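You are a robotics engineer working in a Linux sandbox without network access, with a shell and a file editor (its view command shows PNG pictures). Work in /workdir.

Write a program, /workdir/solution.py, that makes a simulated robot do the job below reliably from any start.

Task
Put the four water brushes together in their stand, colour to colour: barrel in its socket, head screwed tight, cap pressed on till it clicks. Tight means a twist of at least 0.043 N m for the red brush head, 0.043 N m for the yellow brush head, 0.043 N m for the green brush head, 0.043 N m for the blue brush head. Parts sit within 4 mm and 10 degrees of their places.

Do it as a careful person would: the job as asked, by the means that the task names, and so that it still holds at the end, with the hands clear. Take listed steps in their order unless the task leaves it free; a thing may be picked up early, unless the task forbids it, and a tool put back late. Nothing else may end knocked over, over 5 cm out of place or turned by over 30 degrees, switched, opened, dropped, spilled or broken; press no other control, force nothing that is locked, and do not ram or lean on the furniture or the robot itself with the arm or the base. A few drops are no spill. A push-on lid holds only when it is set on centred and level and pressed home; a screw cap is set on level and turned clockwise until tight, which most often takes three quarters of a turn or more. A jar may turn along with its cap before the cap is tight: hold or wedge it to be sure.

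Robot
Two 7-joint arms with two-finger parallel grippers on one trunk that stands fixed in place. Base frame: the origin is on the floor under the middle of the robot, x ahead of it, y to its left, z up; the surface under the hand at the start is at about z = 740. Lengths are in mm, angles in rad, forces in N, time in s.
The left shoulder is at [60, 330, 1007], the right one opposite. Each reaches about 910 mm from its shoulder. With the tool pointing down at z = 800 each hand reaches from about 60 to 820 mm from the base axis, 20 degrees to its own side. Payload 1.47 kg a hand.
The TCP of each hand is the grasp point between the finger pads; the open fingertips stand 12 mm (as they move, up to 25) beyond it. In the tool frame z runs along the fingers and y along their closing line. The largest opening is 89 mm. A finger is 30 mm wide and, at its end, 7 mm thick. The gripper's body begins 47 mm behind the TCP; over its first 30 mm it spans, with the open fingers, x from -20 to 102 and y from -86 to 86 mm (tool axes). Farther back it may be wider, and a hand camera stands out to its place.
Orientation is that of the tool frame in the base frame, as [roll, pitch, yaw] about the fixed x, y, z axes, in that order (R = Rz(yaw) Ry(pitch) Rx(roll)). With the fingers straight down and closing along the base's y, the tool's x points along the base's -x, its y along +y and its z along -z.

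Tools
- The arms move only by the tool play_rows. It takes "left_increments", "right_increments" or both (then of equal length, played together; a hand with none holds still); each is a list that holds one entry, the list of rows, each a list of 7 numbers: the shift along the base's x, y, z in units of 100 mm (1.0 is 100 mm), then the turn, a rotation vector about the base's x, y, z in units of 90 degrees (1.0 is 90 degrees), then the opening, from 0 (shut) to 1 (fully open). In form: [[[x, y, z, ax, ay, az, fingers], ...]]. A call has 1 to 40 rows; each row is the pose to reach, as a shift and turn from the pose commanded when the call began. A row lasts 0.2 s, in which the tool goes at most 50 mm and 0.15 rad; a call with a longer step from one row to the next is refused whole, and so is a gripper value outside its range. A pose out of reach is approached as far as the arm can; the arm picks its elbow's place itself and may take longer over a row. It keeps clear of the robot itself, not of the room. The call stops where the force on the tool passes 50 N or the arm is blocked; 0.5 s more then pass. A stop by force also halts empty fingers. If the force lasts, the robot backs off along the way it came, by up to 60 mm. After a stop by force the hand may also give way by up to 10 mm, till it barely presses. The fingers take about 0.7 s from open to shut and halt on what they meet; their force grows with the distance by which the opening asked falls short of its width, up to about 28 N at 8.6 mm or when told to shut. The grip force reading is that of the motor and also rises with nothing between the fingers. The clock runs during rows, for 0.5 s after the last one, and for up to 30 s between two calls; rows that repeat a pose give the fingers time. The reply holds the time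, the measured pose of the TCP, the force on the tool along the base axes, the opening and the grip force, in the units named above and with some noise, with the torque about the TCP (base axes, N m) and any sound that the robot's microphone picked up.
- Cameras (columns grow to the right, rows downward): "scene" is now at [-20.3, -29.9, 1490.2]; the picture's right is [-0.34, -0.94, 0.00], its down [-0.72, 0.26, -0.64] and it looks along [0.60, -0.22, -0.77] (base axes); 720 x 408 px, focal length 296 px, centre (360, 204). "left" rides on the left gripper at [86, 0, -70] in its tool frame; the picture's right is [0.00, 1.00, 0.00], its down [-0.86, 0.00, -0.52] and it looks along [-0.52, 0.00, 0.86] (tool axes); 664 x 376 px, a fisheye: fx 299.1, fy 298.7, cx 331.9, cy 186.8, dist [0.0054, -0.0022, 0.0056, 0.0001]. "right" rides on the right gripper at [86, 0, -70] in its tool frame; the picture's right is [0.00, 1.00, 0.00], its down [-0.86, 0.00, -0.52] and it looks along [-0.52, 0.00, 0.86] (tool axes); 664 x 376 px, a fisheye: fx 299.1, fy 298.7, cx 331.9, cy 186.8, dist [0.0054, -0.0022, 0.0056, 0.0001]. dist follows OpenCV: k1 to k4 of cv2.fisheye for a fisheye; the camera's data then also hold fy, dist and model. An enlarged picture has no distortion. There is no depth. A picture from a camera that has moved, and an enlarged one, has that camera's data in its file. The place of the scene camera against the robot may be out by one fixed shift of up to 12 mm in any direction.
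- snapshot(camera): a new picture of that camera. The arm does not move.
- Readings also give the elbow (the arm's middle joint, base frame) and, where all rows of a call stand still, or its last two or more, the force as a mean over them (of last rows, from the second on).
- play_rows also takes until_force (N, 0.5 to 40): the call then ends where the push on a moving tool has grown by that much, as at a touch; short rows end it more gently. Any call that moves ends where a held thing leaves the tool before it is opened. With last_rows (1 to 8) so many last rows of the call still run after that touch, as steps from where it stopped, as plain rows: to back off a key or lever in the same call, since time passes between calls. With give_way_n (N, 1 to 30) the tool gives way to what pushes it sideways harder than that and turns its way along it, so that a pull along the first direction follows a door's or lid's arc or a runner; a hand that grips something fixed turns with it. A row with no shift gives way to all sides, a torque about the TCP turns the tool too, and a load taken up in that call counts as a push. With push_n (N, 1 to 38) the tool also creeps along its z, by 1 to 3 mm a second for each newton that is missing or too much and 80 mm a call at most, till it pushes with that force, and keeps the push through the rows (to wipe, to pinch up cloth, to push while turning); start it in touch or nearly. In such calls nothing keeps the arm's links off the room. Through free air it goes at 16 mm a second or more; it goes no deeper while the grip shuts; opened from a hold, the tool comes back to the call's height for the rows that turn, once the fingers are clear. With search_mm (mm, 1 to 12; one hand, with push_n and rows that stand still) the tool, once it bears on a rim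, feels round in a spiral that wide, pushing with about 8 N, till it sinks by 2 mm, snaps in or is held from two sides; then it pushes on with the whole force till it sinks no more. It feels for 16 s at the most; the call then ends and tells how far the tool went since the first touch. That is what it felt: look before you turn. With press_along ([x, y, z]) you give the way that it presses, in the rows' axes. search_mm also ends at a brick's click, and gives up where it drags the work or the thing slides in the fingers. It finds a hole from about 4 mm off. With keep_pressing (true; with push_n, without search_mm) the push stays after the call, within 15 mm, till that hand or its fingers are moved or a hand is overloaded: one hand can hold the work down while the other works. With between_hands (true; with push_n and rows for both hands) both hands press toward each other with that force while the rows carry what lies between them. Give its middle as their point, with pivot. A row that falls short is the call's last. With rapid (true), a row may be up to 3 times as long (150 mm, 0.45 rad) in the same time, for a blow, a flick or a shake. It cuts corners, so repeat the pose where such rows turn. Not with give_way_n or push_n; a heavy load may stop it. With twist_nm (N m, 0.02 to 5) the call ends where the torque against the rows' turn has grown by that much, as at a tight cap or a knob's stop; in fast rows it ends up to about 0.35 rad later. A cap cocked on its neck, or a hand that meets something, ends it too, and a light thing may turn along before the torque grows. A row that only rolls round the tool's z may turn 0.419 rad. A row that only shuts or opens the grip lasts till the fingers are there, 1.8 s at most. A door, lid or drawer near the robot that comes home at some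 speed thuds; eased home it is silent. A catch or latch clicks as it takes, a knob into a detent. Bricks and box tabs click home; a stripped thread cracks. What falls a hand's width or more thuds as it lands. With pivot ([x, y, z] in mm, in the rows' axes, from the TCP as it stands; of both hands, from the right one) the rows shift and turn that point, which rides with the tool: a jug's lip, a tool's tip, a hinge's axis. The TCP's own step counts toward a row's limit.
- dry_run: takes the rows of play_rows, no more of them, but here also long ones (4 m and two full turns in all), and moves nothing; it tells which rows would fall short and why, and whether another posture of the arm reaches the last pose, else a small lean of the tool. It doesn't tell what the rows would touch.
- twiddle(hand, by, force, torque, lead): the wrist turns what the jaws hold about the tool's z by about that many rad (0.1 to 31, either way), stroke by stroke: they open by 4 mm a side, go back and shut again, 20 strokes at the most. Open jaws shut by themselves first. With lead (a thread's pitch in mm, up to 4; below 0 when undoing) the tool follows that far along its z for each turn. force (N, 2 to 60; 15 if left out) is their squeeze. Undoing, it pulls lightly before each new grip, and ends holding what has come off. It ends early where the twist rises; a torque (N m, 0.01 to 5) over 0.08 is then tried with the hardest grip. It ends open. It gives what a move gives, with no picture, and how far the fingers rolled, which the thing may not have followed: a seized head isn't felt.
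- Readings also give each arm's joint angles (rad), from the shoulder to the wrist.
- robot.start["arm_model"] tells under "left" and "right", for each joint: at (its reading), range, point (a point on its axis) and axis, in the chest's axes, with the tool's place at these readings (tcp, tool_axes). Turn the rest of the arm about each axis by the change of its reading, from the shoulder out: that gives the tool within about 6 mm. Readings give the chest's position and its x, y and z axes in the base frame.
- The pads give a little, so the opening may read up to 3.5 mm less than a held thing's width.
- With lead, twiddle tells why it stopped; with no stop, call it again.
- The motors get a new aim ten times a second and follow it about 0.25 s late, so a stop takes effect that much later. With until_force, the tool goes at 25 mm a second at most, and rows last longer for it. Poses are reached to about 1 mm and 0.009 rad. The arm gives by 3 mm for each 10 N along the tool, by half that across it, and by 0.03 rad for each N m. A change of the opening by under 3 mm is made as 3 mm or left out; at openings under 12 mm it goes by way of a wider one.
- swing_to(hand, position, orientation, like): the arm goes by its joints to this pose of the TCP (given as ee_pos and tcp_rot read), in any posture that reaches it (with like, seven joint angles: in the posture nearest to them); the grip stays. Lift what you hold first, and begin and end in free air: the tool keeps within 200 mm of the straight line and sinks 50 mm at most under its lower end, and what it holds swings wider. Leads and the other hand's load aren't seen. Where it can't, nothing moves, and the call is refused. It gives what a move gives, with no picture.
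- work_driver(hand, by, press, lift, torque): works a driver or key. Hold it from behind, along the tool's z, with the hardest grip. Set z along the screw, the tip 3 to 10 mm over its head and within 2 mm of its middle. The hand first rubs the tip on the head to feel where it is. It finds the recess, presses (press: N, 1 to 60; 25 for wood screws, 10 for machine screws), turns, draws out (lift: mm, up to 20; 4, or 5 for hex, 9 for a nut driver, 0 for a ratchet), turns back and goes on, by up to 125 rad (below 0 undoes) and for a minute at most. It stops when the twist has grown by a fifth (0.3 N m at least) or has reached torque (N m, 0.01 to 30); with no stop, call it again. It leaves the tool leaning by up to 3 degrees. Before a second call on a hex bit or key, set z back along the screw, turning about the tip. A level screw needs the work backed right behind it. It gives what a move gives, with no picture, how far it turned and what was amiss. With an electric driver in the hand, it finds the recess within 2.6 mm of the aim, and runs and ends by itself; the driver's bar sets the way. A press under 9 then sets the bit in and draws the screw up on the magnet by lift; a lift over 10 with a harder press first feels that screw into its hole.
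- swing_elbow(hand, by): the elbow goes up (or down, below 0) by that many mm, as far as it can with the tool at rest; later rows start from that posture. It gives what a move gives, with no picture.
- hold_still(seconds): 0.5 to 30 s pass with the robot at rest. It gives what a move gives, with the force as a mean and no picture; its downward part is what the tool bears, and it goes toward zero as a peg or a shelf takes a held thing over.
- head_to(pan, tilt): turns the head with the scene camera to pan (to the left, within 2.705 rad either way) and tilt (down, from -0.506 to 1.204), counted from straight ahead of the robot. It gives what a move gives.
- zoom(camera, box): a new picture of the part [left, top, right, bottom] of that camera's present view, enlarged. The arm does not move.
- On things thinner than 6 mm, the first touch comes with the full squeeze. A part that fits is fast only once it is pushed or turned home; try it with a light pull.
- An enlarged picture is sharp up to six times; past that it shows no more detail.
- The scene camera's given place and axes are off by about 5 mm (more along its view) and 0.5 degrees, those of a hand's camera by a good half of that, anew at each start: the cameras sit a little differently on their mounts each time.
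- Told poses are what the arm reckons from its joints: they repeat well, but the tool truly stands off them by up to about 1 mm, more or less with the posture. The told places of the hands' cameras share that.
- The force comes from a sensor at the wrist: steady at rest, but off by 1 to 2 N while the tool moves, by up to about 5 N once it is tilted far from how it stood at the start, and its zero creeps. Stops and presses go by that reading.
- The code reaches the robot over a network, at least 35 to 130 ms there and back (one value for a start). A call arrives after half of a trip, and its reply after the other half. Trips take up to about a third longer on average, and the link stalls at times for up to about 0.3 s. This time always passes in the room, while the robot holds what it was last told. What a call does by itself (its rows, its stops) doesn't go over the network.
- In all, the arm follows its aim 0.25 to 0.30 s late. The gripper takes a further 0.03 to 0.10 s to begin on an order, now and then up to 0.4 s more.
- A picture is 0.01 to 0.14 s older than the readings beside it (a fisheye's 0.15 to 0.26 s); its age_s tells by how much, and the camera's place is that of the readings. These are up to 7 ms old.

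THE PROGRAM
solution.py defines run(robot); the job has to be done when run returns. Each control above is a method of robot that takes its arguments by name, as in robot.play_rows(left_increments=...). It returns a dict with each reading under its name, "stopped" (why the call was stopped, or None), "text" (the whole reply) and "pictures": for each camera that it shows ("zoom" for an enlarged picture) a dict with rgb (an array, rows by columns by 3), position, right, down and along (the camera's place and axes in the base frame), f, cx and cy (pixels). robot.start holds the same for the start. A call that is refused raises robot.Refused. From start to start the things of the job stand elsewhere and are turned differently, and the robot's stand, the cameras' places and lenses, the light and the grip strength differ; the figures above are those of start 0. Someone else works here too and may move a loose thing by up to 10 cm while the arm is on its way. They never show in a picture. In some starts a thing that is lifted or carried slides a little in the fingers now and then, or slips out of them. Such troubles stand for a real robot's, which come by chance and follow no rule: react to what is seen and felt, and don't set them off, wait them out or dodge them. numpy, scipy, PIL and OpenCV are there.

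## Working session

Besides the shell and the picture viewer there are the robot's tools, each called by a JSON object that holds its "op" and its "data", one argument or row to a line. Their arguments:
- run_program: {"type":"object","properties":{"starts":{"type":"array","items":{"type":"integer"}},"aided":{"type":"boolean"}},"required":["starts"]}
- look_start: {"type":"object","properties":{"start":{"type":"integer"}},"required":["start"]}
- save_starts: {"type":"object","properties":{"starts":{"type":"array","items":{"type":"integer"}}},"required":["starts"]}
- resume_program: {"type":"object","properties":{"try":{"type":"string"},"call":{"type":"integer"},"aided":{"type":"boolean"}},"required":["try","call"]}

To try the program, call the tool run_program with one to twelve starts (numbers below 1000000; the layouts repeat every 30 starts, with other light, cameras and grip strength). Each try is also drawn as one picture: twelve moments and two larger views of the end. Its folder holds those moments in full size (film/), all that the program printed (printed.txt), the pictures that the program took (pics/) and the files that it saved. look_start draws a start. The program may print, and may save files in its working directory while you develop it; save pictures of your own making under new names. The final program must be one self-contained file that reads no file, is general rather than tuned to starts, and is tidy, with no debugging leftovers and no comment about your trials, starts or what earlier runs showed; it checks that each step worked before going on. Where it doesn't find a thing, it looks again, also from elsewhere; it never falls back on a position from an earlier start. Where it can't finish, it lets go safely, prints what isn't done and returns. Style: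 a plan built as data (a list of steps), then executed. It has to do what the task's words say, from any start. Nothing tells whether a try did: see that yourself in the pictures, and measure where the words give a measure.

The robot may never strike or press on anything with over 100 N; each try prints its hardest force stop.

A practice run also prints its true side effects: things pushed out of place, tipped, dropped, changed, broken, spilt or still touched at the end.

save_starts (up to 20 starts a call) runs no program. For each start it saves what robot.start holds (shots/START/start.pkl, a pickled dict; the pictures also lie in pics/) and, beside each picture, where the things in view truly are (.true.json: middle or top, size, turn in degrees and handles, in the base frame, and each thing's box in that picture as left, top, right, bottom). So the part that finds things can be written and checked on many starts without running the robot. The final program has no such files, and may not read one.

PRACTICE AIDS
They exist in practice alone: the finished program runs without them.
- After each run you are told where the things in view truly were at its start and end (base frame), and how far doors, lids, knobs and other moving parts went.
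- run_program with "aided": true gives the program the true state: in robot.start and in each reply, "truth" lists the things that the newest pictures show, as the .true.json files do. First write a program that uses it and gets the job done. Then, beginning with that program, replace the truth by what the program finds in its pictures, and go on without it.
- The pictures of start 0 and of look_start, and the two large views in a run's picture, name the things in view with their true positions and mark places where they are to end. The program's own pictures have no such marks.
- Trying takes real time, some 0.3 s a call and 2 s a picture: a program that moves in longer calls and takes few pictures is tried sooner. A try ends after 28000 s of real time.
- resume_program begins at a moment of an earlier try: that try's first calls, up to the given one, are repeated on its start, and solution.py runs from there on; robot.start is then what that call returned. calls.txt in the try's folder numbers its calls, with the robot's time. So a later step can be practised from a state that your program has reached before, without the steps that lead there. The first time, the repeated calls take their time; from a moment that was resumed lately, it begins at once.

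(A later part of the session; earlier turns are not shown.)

{"op": "run_program", "data": {
  "starts": [4,8,9,12,16,18,20,26],
  "aided": true
}}

```text
start 4: the program ran to its end; ended at 101 s after 72 calls; force stops 0; side effects: none; picture: runs/023_start4/film.png
truly, at the start (base frame, mm): brush stand middle [555.0, -167.0, 760.0], turned -90.0 degrees; red brush barrel middle [421.0, -479.0, 764.0], turned -121.0 degrees; yellow brush barrel middle [475.0, -390.0, 764.0], turned -121.0 degrees; green brush barrel middle [395.0, -524.0, 764.0], turned -121.0 degrees; blue brush barrel middle [448.0, -435.0, 764.0], turned -121.0 degrees; red brush head middle [483.0, -154.0, 748.0], turned 149.0 degrees; red brush cap middle [438.0, -254.0, 747.0], turned -115.0 degrees; yellow brush head middle [641.0, -404.0, 751.0], turned -78.0 degrees; yellow brush cap middle [621.0, -54.0, 748.0], turned 66.0 degrees; green brush head middle [678.0, -203.0, 755.0], turned 123.0 degrees; green brush cap middle [622.0, -262.0, 748.0], turned 43.0 degrees; blue brush head middle [470.0, -284.0, 748.0], turned -84.0 degrees; blue brush cap middle [753.0, -119.0, 748.0], turned 86.0 degrees; barrel board middle [434.0, -456.0, 748.0], turned -121.0 degrees; peg board middle [685.0, -297.0, 749.0], turned -90.0 degrees; stamp frame middle [555.0, 173.0, 774.0], turned -90.0 degrees
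truly, at the end (base frame, mm): brush stand middle [555.0, -167.0, 760.0], turned -90.0 degrees; red brush barrel middle [421.0, -479.0, 764.0], turned -121.0 degrees; yellow brush barrel middle [475.0, -390.0, 764.0], turned -121.0 degrees; green brush barrel middle [395.0, -524.0, 764.0], turned -121.0 degrees; blue brush barrel middle [448.0, -435.0, 764.0], turned -121.0 degrees; red brush head middle [483.0, -154.0, 748.0], turned 149.0 degrees; red brush cap middle [438.0, -254.0, 747.0], turned -115.0 degrees; yellow brush head middle [641.0, -404.0, 751.0], turned -78.0 degrees; yellow brush cap middle [621.0, -54.0, 748.0], turned 66.0 degrees; green brush head middle [678.0, -203.0, 755.0], turned 123.0 degrees; green brush cap middle [622.0, -262.0, 748.0], turned 43.0 degrees; blue brush head middle [470.0, -284.0, 748.0], turned -84.0 degrees; blue brush cap middle [753.0, -119.0, 748.0], turned 86.0 degrees; water brush leaflet middle [873.0, -227.0, 873.0], turned -90.0 degrees; peg board middle [685.0, -297.0, 749.0], turned -90.0 degrees; thumb nut middle [680.0, 153.0, 756.0], turned 90.0 degrees
-645.0

start 8: the program ran to its end; ended at 100 s after 70 calls; force stops 0; side effects: none; picture: runs/023_start8/film.png
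truly, at the start (base frame, mm): brush stand middle [571.0, -172.0, 760.0], turned 0.0 degrees; red brush barrel middle [647.0, -414.0, 764.0], turned -90.0 degrees; yellow brush barrel middle [647.0, -310.0, 764.0], turned -90.0 degrees; green brush barrel middle [647.0, -466.0, 764.0], turned -90.0 degrees; blue brush barrel middle [647.0, -362.0, 764.0], turned -90.0 degrees; red brush head middle [840.0, -417.0, 748.0], turned 170.0 degrees; red brush cap middle [732.0, -419.0, 752.0], turned 179.0 degrees; yellow brush head middle [552.0, -257.0, 746.0], turned -140.0 degrees; yellow brush cap middle [560.0, -104.0, 748.0], turned 63.0 degrees; green brush head middle [638.0, -91.0, 748.0], turned -110.0 degrees; green brush cap middle [549.0, -336.0, 747.0], turned -158.0 degrees; blue brush head middle [628.0, -1.0, 746.0], turned 65.0 degrees; blue brush cap middle [733.0, -496.0, 748.0], turned -88.0 degrees; stamp frame middle [655.0, 223.0, 774.0], turned -90.0 degrees; thumb nut middle [780.0, 202.0, 756.0], turned 90.0 degrees
truly, at the end (base frame, mm): brush stand middle [571.0, -172.0, 760.0], turned 0.0 degrees; red brush barrel middle [647.0, -414.0, 764.0], turned -90.0 degrees; yellow brush barrel middle [647.0, -310.0, 764.0], turned -90.0 degrees; green brush barrel middle [647.0, -466.0, 764.0], turned -90.0 degrees; blue brush barrel middle [647.0, -362.0, 764.0], turned -90.0 degrees; red brush head middle [840.0, -417.0, 748.0], turned 170.0 degrees; red brush cap middle [732.0, -419.0, 752.0], turned 179.0 degrees; yellow brush head middle [552.0, -257.0, 746.0], turned -140.0 degrees; yellow brush cap middle [560.0, -104.0, 748.0], turned 63.0 degrees; green brush head middle [638.0, -91.0, 748.0], turned -110.0 degrees; green brush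 cap middle [549.0, -336.0, 747.0], turned -158.0 degrees; blue brush head middle [628.0, -1.0, 746.0], turned 65.0 degrees; blue brush cap middle [733.0, -496.0, 748.0], turned -88.0 degrees; barrel board middle [645.0, -388.0, 748.0], turned -90.0 degrees; peg board middle [785.0, -248.0, 749.0], turned -90.0 degrees; water brush leaflet middle [977.0, -207.0, 873.0], turned -88.0 degrees
-589.0

start 9: the program ran to its end; ended at 101 s after 69 calls; force stops 0; side effects: none; picture: runs/023_start9/film.png
truly, at the start (base frame, mm): brush stand middle [546.0, 44.0, 760.0], turned -102.0 degrees; red brush barrel middle [500.0, -331.0, 764.0], turned -79.0 degrees; yellow brush barrel middle [480.0, -229.0, 764.0], turned -79.0 degrees; green brush barrel middle [510.0, -382.0, 764.0], turned -79.0 degrees; blue brush barrel middle [490.0, -280.0, 764.0], turned -79.0 degrees; red brush head middle [652.0, 79.0, 748.0], turned 122.0 degrees; red brush cap middle [755.0, -402.0, 748.0], turned -84.0 degrees; yellow brush head middle [759.0, -184.0, 755.0], turned -171.0 degrees; yellow brush cap middle [695.0, -241.0, 753.0], turned 124.0 degrees; green brush head middle [697.0, -193.0, 752.0], turned -155.0 degrees; green brush cap middle [545.0, -126.0, 747.0], turned -91.0 degrees; blue brush head middle [646.0, 1.0, 748.0], turned 30.0 degrees; blue brush cap middle [507.0, -121.0, 747.0], turned -21.0 degrees; stamp frame middle [605.0, 323.0, 774.0], turned -90.0 degrees; barrel board middle [494.0, -305.0, 748.0], turned -79.0 degrees; thumb nut middle [730.0, 303.0, 756.0], turned 90.0 degrees
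truly, at the end (base frame, mm): brush stand middle [546.0, 44.0, 760.0], turned -102.0 degrees; red brush barrel middle [500.0, -331.0, 764.0], turned -79.0 degrees; yellow brush barrel middle [480.0, -229.0, 764.0], turned -79.0 degrees; green brush barrel middle [510.0, -382.0, 764.0], turned -79.0 degrees; blue brush barrel middle [490.0, -280.0, 764.0], turned -79.0 degrees; red brush head middle [652.0, 79.0, 748.0], turned 122.0 degrees; red brush cap middle [755.0, -402.0, 748.0], turned -84.0 degrees; yellow brush head middle [759.0, -184.0, 755.0], turned -171.0 degrees; yellow brush cap middle [695.0, -241.0, 753.0], turned 124.0 degrees; green brush head middle [697.0, -193.0, 752.0], turned -155.0 degrees; green brush cap middle [545.0, -126.0, 747.0], turned -91.0 degrees; blue brush head middle [646.0, 1.0, 748.0], turned 30.0 degrees; blue brush cap middle [507.0, -121.0, 747.0], turned -21.0 degrees; peg board middle [736.0, -156.0, 749.0], turned -86.0 degrees; water brush leaflet middle [915.0, -136.0, 873.0], turned -87.0 degrees; barrel board middle [494.0, -305.0, 748.0], turned -79.0 degrees
-488.0

start 12: the program ran to its end; ended at 82 s after 66 calls; force stops 0; side effects: none; picture: runs/023_start12/film.png
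truly, at the start (base frame, mm): brush stand middle [515.0, -3.0, 760.0], turned 172.0 degrees; red brush barrel middle [575.0, -443.0, 764.0], turned -99.0 degrees; yellow brush barrel middle [590.0, -341.0, 764.0], turned -99.0 degrees; green brush barrel middle [567.0, -495.0, 764.0], turned -99.0 degrees; blue brush barrel middle [582.0, -392.0, 764.0], turned -99.0 degrees; red brush head middle [715.0, -77.0, 752.0], turned 124.0 degrees; red brush cap middle [499.0, -232.0, 748.0], turned -150.0 degrees; yellow brush head middle [728.0, -412.0, 755.0], turned -124.0 degrees; yellow brush cap middle [705.0, -193.0, 753.0], turned -178.0 degrees; green brush head middle [644.0, -243.0, 746.0], turned -124.0 degrees; green brush cap middle [668.0, -344.0, 747.0], turned 11.0 degrees; blue brush head middle [610.0, -96.0, 746.0], turned 48.0 degrees; blue brush cap middle [808.0, -238.0, 747.0], turned -23.0 degrees; barrel board middle [577.0, -417.0, 748.0], turned -99.0 degrees; stamp frame middle [605.0, 223.0, 774.0], turned -90.0 degrees; peg board middle [746.0, -255.0, 749.0], turned -94.0 degrees
truly, at the end (base frame, mm): brush stand middle [515.0, -3.0, 760.0], turned 172.0 degrees; red brush barrel middle [575.0, -443.0, 764.0], turned -99.0 degrees; yellow brush barrel middle [590.0, -341.0, 764.0], turned -99.0 degrees; green brush barrel middle [567.0, -495.0, 764.0], turned -99.0 degrees; blue brush barrel middle [582.0, -392.0, 764.0], turned -99.0 degrees; red brush head middle [715.0, -77.0, 752.0], turned 124.0 degrees; red brush cap middle [499.0, -232.0, 748.0], turned -150.0 degrees; yellow brush head middle [728.0, -412.0, 755.0], turned -124.0 degrees; yellow brush cap middle [705.0, -193.0, 753.0], turned -178.0 degrees; green brush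 head middle [644.0, -243.0, 746.0], turned -124.0 degrees; green brush cap middle [668.0, -344.0, 747.0], turned 11.0 degrees; blue brush head middle [610.0, -96.0, 746.0], turned 48.0 degrees; blue brush cap middle [808.0, -238.0, 747.0], turned -23.0 degrees; peg board middle [746.0, -255.0, 749.0], turned -94.0 degrees; water brush leaflet middle [919.0, -237.0, 873.0], turned -90.0 degrees; barrel board middle [577.0, -417.0, 748.0], turned -99.0 degrees
-586.0

start 16: the program ran to its end; ended at 89 s after 66 calls; force stops 0; side effects: none; picture: runs/023_start16/film.png
truly, at the start (base frame, mm): brush stand middle [574.0, -172.0, 760.0], turned -81.0 degrees; red brush barrel middle [443.0, -491.0, 764.0], turned -110.0 degrees; yellow brush barrel middle [479.0, -393.0, 764.0], turned -110.0 degrees; green brush barrel middle [425.0, -539.0, 764.0], turned -110.0 degrees; blue brush barrel middle [461.0, -442.0, 764.0], turned -110.0 degrees; red brush head middle [738.0, -175.0, 749.0], turned -57.0 degrees; red brush cap middle [666.0, -544.0, 747.0], turned 110.0 degrees; yellow brush head middle [674.0, -344.0, 755.0], turned 42.0 degrees; yellow brush cap middle [693.0, -515.0, 748.0], turned -109.0 degrees; green brush head middle [397.0, -257.0, 748.0], turned -114.0 degrees; green brush cap middle [703.0, -219.0, 756.0], turned -12.0 degrees; blue brush head middle [458.0, -211.0, 746.0], turned -139.0 degrees; blue brush cap middle [708.0, -552.0, 748.0], turned -123.0 degrees; barrel board middle [451.0, -466.0, 748.0], turned -110.0 degrees; stamp frame middle [555.0, 173.0, 774.0], turned -90.0 degrees; peg board middle [685.0, -297.0, 749.0], turned -90.0 degrees
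truly, at the end (base frame, mm): brush stand middle [574.0, -172.0, 760.0], turned -81.0 degrees; red brush barrel middle [443.0, -491.0, 764.0], turned -110.0 degrees; yellow brush barrel middle [479.0, -393.0, 764.0], turned -110.0 degrees; green brush barrel middle [425.0, -539.0, 764.0], turned -110.0 degrees; blue brush barrel middle [461.0, -442.0, 764.0], turned -110.0 degrees; red brush head middle [738.0, -175.0, 749.0], turned -57.0 degrees; red brush cap middle [666.0, -544.0, 747.0], turned 110.0 degrees; yellow brush head middle [674.0, -344.0, 755.0], turned 42.0 degrees; yellow brush cap middle [693.0, -515.0, 748.0], turned -109.0 degrees; green brush head middle [397.0, -257.0, 748.0], turned -114.0 degrees; green brush cap middle [703.0, -219.0, 756.0], turned -12.0 degrees; blue brush head middle [458.0, -211.0, 746.0], turned -139.0 degrees; blue brush cap middle [708.0, -552.0, 748.0], turned -123.0 degrees; peg board middle [685.0, -297.0, 749.0], turned -90.0 degrees; water brush leaflet middle [869.0, -267.0, 873.0], turned -90.0 degrees; thumb nut middle [680.0, 153.0, 756.0], turned 90.0 degrees
-637.0

start 18: the program ran to its end; ended at 89 s after 66 calls; force stops 0; side effects: none; picture: runs/023_start18/film.png
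truly, at the start (base frame, mm): brush stand middle [491.0, -156.0, 760.0], turned -110.0 degrees; red brush barrel middle [482.0, -473.0, 764.0], turned -95.0 degrees; yellow brush barrel middle [491.0, -369.0, 764.0], turned -95.0 degrees; green brush barrel middle [477.0, -525.0, 764.0], turned -95.0 degrees; blue brush barrel middle [486.0, -421.0, 764.0], turned -95.0 degrees; red brush head middle [743.0, -525.0, 748.0], turned -2.0 degrees; red brush cap middle [635.0, -323.0, 753.0], turned -109.0 degrees; yellow brush head middle [606.0, -130.0, 748.0], turned 126.0 degrees; yellow brush cap middle [762.0, -311.0, 747.0], turned 142.0 degrees; green brush head middle [646.0, -414.0, 752.0], turned -115.0 degrees; green brush cap middle [622.0, -220.0, 747.0], turned -93.0 degrees; blue brush head middle [586.0, -478.0, 746.0], turned 142.0 degrees; blue brush cap middle [518.0, -608.0, 748.0], turned -103.0 degrees; barrel board middle [483.0, -447.0, 748.0], turned -95.0 degrees; stamp frame middle [555.0, 173.0, 774.0], turned -90.0 degrees
truly, at the end (base frame, mm): brush stand middle [491.0, -156.0, 760.0], turned -110.0 degrees; red brush barrel middle [482.0, -473.0, 764.0], turned -95.0 degrees; yellow brush barrel middle [491.0, -369.0, 764.0], turned -95.0 degrees; green brush barrel middle [477.0, -525.0, 764.0], turned -95.0 degrees; blue brush barrel middle [486.0, -421.0, 764.0], turned -95.0 degrees; red brush head middle [743.0, -525.0, 748.0], turned -2.0 degrees; red brush cap middle [635.0, -323.0, 753.0], turned -109.0 degrees; yellow brush head middle [606.0, -130.0, 748.0], turned 126.0 degrees; yellow brush cap middle [762.0, -311.0, 747.0], turned 142.0 degrees; green brush head middle [646.0, -414.0, 752.0], turned -115.0 degrees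; green brush cap middle [622.0, -220.0, 747.0], turned -93.0 degrees; blue brush head middle [586.0, -478.0, 746.0], turned 142.0 degrees; blue brush cap middle [518.0, -608.0, 748.0], turned -103.0 degrees; peg board middle [685.0, -298.0, 749.0], turned -90.0 degrees; water brush leaflet middle [876.0, -284.0, 873.0], turned -89.0 degrees; barrel board middle [483.0, -447.0, 748.0], turned -95.0 degrees
-634.0

start 20: the program ran to its end; ended at 95 s after 70 calls; force stops 0; side effects: none; picture: runs/023_start20/film.png
truly, at the start (base frame, mm): brush stand middle [563.0, 12.0, 760.0], turned -107.0 degrees; red brush barrel middle [476.0, -357.0, 764.0], turned -87.0 degrees; yellow brush barrel middle [471.0, -253.0, 764.0], turned -87.0 degrees; green brush barrel middle [478.0, -408.0, 764.0], turned -87.0 degrees; blue brush barrel middle [473.0, -305.0, 764.0], turned -87.0 degrees; red brush head middle [732.0, 41.0, 748.0], turned -16.0 degrees; red brush cap middle [701.0, -418.0, 748.0], turned -98.0 degrees; yellow brush head middle [732.0, -214.0, 750.0], turned -48.0 degrees; yellow brush cap middle [637.0, -345.0, 753.0], turned 136.0 degrees; green brush head middle [396.0, -109.0, 748.0], turned -85.0 degrees; green brush cap middle [386.0, -361.0, 747.0], turned -69.0 degrees; blue brush head middle [728.0, -325.0, 752.0], turned 62.0 degrees; blue brush cap middle [738.0, -271.0, 752.0], turned 48.0 degrees; barrel board middle [473.0, -331.0, 748.0], turned -87.0 degrees; stamp frame middle [555.0, 273.0, 774.0], turned -90.0 degrees; peg board middle [685.0, -197.0, 749.0], turned -90.0 degrees
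truly, at the end (base frame, mm): brush stand middle [563.0, 12.0, 760.0], turned -107.0 degrees; red brush barrel middle [476.0, -357.0, 764.0], turned -87.0 degrees; yellow brush barrel middle [471.0, -253.0, 764.0], turned -87.0 degrees; green brush barrel middle [478.0, -408.0, 764.0], turned -87.0 degrees; blue brush barrel middle [473.0, -305.0, 764.0], turned -87.0 degrees; red brush head middle [732.0, 41.0, 748.0], turned -16.0 degrees; red brush cap middle [701.0, -418.0, 748.0], turned -98.0 degrees; yellow brush head middle [732.0, -214.0, 750.0], turned -48.0 degrees; yellow brush cap middle [637.0, -345.0, 753.0], turned 136.0 degrees; green brush head middle [396.0, -109.0, 748.0], turned -85.0 degrees; green brush cap middle [386.0, -361.0, 747.0], turned -69.0 degrees; blue brush head middle [728.0, -325.0, 752.0], turned 62.0 degrees; blue brush cap middle [738.0, -271.0, 752.0], turned 48.0 degrees; peg board middle [685.0, -197.0, 749.0], turned -90.0 degrees; water brush leaflet middle [872.0, -158.0, 873.0], turned -90.0 degrees; barrel board middle [473.0, -331.0, 748.0], turned -87.0 degrees
-541.0

start 26: the program ran to its end; ended at 90 s after 67 calls; force stops 0; side effects: none; picture: runs/023_start26/film.png
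truly, at the start (base frame, mm): brush stand middle [450.0, -19.0, 760.0], turned 167.0 degrees; red brush barrel middle [419.0, -248.0, 764.0], turned -113.0 degrees; yellow brush barrel middle [460.0, -153.0, 764.0], turned -113.0 degrees; green brush barrel middle [398.0, -296.0, 764.0], turned -113.0 degrees; blue brush barrel middle [439.0, -201.0, 764.0], turned -113.0 degrees; red brush head middle [591.0, -109.0, 748.0], turned 74.0 degrees; red brush cap middle [758.0, -115.0, 748.0], turned -81.0 degrees; yellow brush head middle [666.0, -354.0, 755.0], turned -131.0 degrees; yellow brush cap middle [734.0, -342.0, 748.0], turned -169.0 degrees; green brush head middle [679.0, -285.0, 755.0], turned 122.0 degrees; green brush cap middle [632.0, -487.0, 748.0], turned -102.0 degrees; blue brush head middle [634.0, -22.0, 750.0], turned 168.0 degrees; blue brush cap middle [741.0, -274.0, 748.0], turned 8.0 degrees; stamp frame middle [555.0, 273.0, 774.0], turned -90.0 degrees; barrel board middle [428.0, -224.0, 748.0], turned -113.0 degrees; thumb nut middle [680.0, 252.0, 756.0], turned 90.0 degrees
truly, at the end (base frame, mm): brush stand middle [450.0, -19.0, 760.0], turned 167.0 degrees; red brush barrel middle [419.0, -248.0, 764.0], turned -113.0 degrees; yellow brush barrel middle [460.0, -153.0, 764.0], turned -113.0 degrees; green brush barrel middle [398.0, -296.0, 764.0], turned -113.0 degrees; blue brush barrel middle [439.0, -201.0, 764.0], turned -113.0 degrees; red brush head middle [591.0, -109.0, 748.0], turned 74.0 degrees; red brush cap middle [758.0, -115.0, 748.0], turned -81.0 degrees; yellow brush head middle [666.0, -354.0, 755.0], turned -131.0 degrees; yellow brush cap middle [734.0, -342.0, 748.0], turned -169.0 degrees;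 green brush head middle [679.0, -285.0, 755.0], turned 122.0 degrees; green brush cap middle [632.0, -487.0, 748.0], turned -102.0 degrees; blue brush head middle [634.0, -22.0, 750.0], turned 168.0 degrees; blue brush cap middle [741.0, -274.0, 748.0], turned 8.0 degrees; peg board middle [685.0, -198.0, 749.0], turned -90.0 degrees; water brush leaflet middle [873.0, -224.0, 873.0], turned -93.0 degrees; barrel board middle [428.0, -224.0, 748.0], turned -113.0 degrees
-541.0
```

```bash
ls /workdir/runs | tail -9
```

```text
022_start0
023_start12
023_start16
023_start18
023_start20
023_start26
023_start4
023_start8
023_start9
```

```bash
cd /workdir; ls; ls src dev; cat src/a_math.py
```

```text
dev
pics
runs
shots
solution.py
src
start0
dev:
base0.py
cam0.py
collect.py
kin0.py
mont.py
plan0.py
sh.py
truth.py

src:
a_math.py
b_view.py
e_arm.py
"""Assemble four water brushes in their stand: barrels, then heads, then caps.

The hand cameras find the parts by colour and measure them by their outlines.
Every grasp, placing and arm path is checked against a model of the table built
from the same pictures.  Lengths are in mm, angles in rad, forces in N.
"""
import itertools
from collections import namedtuple

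import cv2
import numpy as np
from scipy.spatial.transform import Rotation

X, Y, UP = np.eye(3)
TABLE = 740.0
COLOURS = ("red", "yellow", "green", "blue")


class Trouble(Exception):
    """A step did not work out; it may be tried again."""


# ------------------------------------------------------------------ geometry

def norm(v):
    return np.linalg.norm(v, axis=-1)


def unit(v):
    return v / (norm(v)[..., None] + 1e-12)


def heading(angle):
    return np.array([np.cos(angle), np.sin(angle), 0.0])


def pose(place=(0, 0, 0), axes=np.eye(3)):
    matrix = np.eye(4)
    matrix[:3, :3], matrix[:3, 3] = axes, place
    return matrix


def frame(z, x):
    """Right-handed axes with the given z, and x as near as it can be to the given x."""
    z = unit(np.asarray(z, float))
    y = np.cross(z, x)
    y = unit(y if norm(y) > 1e-6 else np.cross(z, np.roll(x, 1)))
    return np.column_stack([np.cross(y, z), y, z])


def shifted(matrix, by):
    return pose(by) @ matrix


def apply(matrix, points):
    """Points of a frame (or of each in a stack of frames) in the frame around it."""
    points = np.asarray(points, float)
    place = matrix[..., :3, 3] if points.ndim == 1 else matrix[..., None, :3, 3]
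    return points @ np.swapaxes(matrix[..., :3, :3], -1, -2) + place


def turn(vector):
    return Rotation.from_rotvec(vector).as_matrix()


def turn_between(start, end):
    return Rotation.from_matrix(end[..., :3, :3] @ np.swapaxes(start[..., :3, :3], -1, -2)).as_rotvec()


def angle_between(a, b):
    return np.arccos(np.clip(np.sum(unit(a) * unit(b), axis=-1), -1, 1))


def about(axis, angle):
    """Rotation matrices about the x, y or z axis (0, 1, 2) for an array of angles."""
    i, j = (axis + 1) % 3, (axis + 2) % 3
    matrix = np.zeros(np.shape(angle) + (3, 3))
    matrix[..., axis, axis] = 1
    matrix[..., i, i] = matrix[..., j, j] = np.cos(angle)
    matrix[..., j, i] = np.sin(angle)
    matrix[..., i, j] = -np.sin(angle)
    return matrix


def roll_pitch_yaw(matrix):
    yaw = np.arctan2(matrix[1, 0], matrix[0, 0])
    rest = about(2, -yaw) @ matrix[:3, :3]
    return [float(np.arctan2(-rest[1, 2], rest[1, 1])), float(np.arctan2(-rest[2, 0], rest[0, 0])), float(yaw)]


Block = namedtuple("Block", "pose half radius")  # a box, grown all round by a radius


def block(within, middle, half, radius=0.0):
    return Block(within @ pose(middle), np.array(half, float), radius)


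def distance(points, blocks, far=45.0):
    """How far each point is from the nearest block (below 0 inside), up to `far`."""
    flat = points.reshape(-1, 3)
    nearest = np.full(len(flat), far)
    low, high = flat.min(0), flat.max(0)
    for matrix, half, radius in blocks:
        middle, extent = matrix[:3, 3], np.abs(matrix[:3, :3]) @ half + radius + far
        if np.any(middle - extent > high) or np.any(middle + extent < low):
            continue
        near = np.flatnonzero(np.abs(flat[:, 2] - middle[2]) < extent[2])
        for axis in (1, 0):
            near = near[np.abs(flat[near, axis] - middle[axis]) < extent[axis]]
        beyond = np.abs((flat[near] - middle) @ matrix[:3, :3]) - half
        gap = norm(np.maximum(beyond, 0)) + np.minimum(beyond.max(1), 0) - radius
        nearest[near] = np.minimum(nearest[near], gap)
    return nearest.reshape(points.shape[:-1])


def clearance(middles, radii, blocks):
    """Room round each ball, up to 40 mm; the balls run along the last axis but one."""
    room = np.empty(middles.shape[:-1])
    for group in (radii < 16, radii >= 16):
        if group.any():
            room[..., group] = distance(middles[..., group, :], blocks, radii[group].max() + 40) - radii[group]
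    return np.minimum(room, 40)


# ---------------------------------------------------------------- kinematics

SHOULDER = {"left": np.array([60.0, 330.0, 1007.0]), "right": np.array([60.0, -330.0, 1007.0])}
SIGNS = {"left": np.array([-1.0, 1, -1, 1, -1, 1, -1]), "right": np.ones(7)}
LOW = np.array([-3.054, -2.024, -3.054, 0.42, -3.054, -1.658, -3.054])
HIGH = np.array([3.054, 2.059, 3.054, 3.159, 3.054, 3.106, 3.054])
LEVERS = np.array([600, 600, 400, 500, 280, 280, 110])
UPPER_ARM, FOREARM, WRIST = np.array([[52.5, 0, 293], [-77.5, 0, 342.5], [-76, 0, 247]])
FULL_OPENING = 88.8
CAMERA = pose([86, 0, -70], frame([-0.517, 0, 0.856], Y))

# Balls (x, y, z, radius) that cover links 2 to 6 of the right arm; the left is its mirror image.
LINK_BALLS = [np.array(balls, float) for balls in (
    [(0, 80, 0, 58), (0, 75, 65, 52), (0, 25, 130, 50), (0, 0, 190, 50)],
    [(-45, 0, -50, 50), (-45, 35, -30, 45), (0, 0, 0, 54), (0, -50, 0, 50)],
    [(0, -95, 0, 48), (-40, -100, 35, 40), (-77, -90, 75, 44), (-77, -45, 75, 46), (-77, 10, 55, 48),
     (-77, 0, 135, 46), (-77, 0, 185, 46)],
    [(0, -15, -120, 40), (0, -60, -65, 32), (0, -62, 0, 42)],
    [(0, -5, 0, 46), (0, 25, 0, 44), (-76, 0, -10, 46), (-76, 0, 45, 44), (-76, 0, 95, 44)])]
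LINK_RADII = np.concatenate(LINK_BALLS)[:, 3] + 10


def fingertip(opening):
    """How far the fingertips stand beyond the TCP."""
    return np.sqrt(55 ** 2 - (opening / 2 - 8.9) ** 2) - 30


def hand_balls(opening):
    """Balls that cover the gripper and its camera, in the tool frame, with a little to spare."""
    tip, face = fingertip(opening), opening / 2
    side = [(x, face + 3.5, tip - 3.5, 4.2) for x in np.linspace(-12.5, 12.5, 6)]
    side += [(x, face + 3.5, tip - back, 4.2) for x in (-12.5, 12.5) for back in (9, 15, 22, 30, 38)]
    side += [(x, face + 8.5, tip - back, 6.5) for x in (-3.5, 3.5) for back in (15, 24, 33)]
    knuckle = np.linspace([face + 11.5, tip - 46], [face * 0.75 + 49, tip - 77], 5)
    side += [(x, y, z, 10.5) for x in (-6, 6) for y, z in knuckle]
    side += [(x, y, -62, 18) for x in (-8, 16) for y in (14, 41)] + [(4, 30, -88, 31), (0, 14, -130, 44)]
    middle = [(-44, 0, -96, 23), (-44, 0, -114, 23), (94, 0, -86, 30), (93, 0, -72, 17), (58, 0, -105, 20)]
    return np.concatenate([side, np.array(side) * [1, -1, 1, 1], middle])


def links(side, q):
    """Axes and origins of links 2 to 6, and the tool's pose, for a stack of postures."""
    upper = about(2, q[:, 0]) @ about(1, q[:, 1])
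    rolled = upper @ about(2, q[:, 2])
    fore = rolled @ about(1, q[:, 3])
    twisted = fore @ about(2, q[:, 4])
    hand = twisted @ about(1, q[:, 5])
    shoulder = np.tile(SHOULDER[side], (len(q), 1))
    elbow = shoulder + rolled @ UPPER_ARM
    wrist = elbow + fore @ FOREARM
    tool = np.tile(np.eye(4), (len(q), 1, 1))
    tool[:, :3, :3], tool[:, :3, 3] = hand @ about(2, q[:, 6] + np.pi), wrist + hand @ WRIST
    return (upper, rolled, fore, twisted, hand), (shoulder, elbow, elbow, wrist, wrist), tool


def tool_pose(side, q):
    return links(side, np.atleast_2d(q))[2].reshape(q.shape[:-1] + (4, 4))


def arm_balls(side, q, in_hand=np.zeros((0, 4))):
    """Middles and radii of the balls on the links, then of those given in the tool frame."""
    axes, origins, tool = links(side, q)
    mirror = [1, SIGNS[side][0], 1]
    middles = [(balls[:, :3] * mirror) @ np.swapaxes(link, 1, 2) + origin[:, None]
               for balls, link, origin in zip(LINK_BALLS, axes, origins)]
    return np.concatenate(middles + [apply(tool, in_hand[:, :3])], 1), np.r_[LINK_RADII, in_hand[:, 3]]


def postures(side, target, count=90):
    """Postures that reach a tool pose, in closed form, for many angles of the last joint."""
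    last = np.linspace(-2.8, 2.8, count)
    hand = target[:3, :3] @ about(2, -last - np.pi)
    to_wrist = target[:3, 3] - hand @ WRIST - SHOULDER[side]
    way, wrist_axis = unit(to_wrist), hand[:, :, 1]
    a, b = norm(UPPER_ARM), norm(FOREARM)
    found = []
    with np.errstate(invalid="ignore", divide="ignore"):
        bend = np.arccos((norm(to_wrist) ** 2 - a * a - b * b) / (2 * a * b)) + angle_between(UPPER_ARM, FOREARM)
        in_arm = UPPER_ARM + about(1, bend) @ FOREARM
        slant = np.arctan2(in_arm[:, 0], in_arm[:, 2])
        along = np.sum(way * wrist_axis, 1)
        across = wrist_axis - along[:, None] * way
        swivel = np.arccos(-along / norm(across) / np.tan(bend - slant))[:, None]
        for branch, flip in itertools.product((1, -1), repeat=2):
            out = np.cos(swivel) * unit(across) + branch * np.sin(swivel) * np.cross(way, unit(across))
            y = np.cross(way, out)
            z = np.cos(slant)[:, None] * way - np.sin(slant)[:, None] * out
            x = np.cross(y, z)
            fore = np.stack([x, y, z], -1) @ about(1, bend)
            local = np.swapaxes(fore, 1, 2) @ hand
            twist = np.arctan2(-local[:, 0, 1], local[:, 1, 1])
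            nod = np.arctan2(-local[:, 2, 0], local[:, 2, 2])
            found.append(np.column_stack([np.arctan2(flip * z[:, 1], flip * z[:, 0]), flip * np.arccos(z[:, 2]),
                                          np.arctan2(flip * y[:, 2], -flip * x[:, 2]), bend, twist, nod, last]))
    found = np.concatenate(found)
    return found[joint_room(found) > 0.16]


def joint_room(q):
    return np.minimum(q - LOW, HIGH - q).min(-1)


def follow(side, q, target):
    """Where postures end when the tool goes straight to a near pose with least joint motion (nan if it can't)."""
    for _ in range(6):
        (upper, rolled, fore, twisted, hand), (shoulder, elbow, _, wrist, _), tool = links(side, np.nan_to_num(q))
        tcp = tool[:, :3, 3]
        axes = np.stack([np.tile(UP, (len(q), 1)), upper[..., 1], upper[..., 2], rolled[..., 1], fore[..., 2],
                         twisted[..., 1], hand[..., 2]], 1)
        arms = tcp[:, None] - np.stack([shoulder] * 3 + [elbow, wrist, wrist, tcp], 1)
        rates = np.concatenate([np.cross(axes, arms) / 300, axes], 2)
        error = np.column_stack([(target[:3, 3] - tcp) / 300, turn_between(tool, target)])
        step = (rates @ np.linalg.solve(np.swapaxes(rates, 1, 2) @ rates + 1e-4 * np.eye(6), error[..., None]))[..., 0]
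        q = q + step / np.maximum(1, np.abs(step).max(1, keepdims=True) / 0.3)
    return np.where(norm(error)[:, None] < 0.004, q, np.nan)


def joint_line(start, end):
    return np.linspace(start, end, 2 + int(norm((end - start) * LEVERS) / 12))
```

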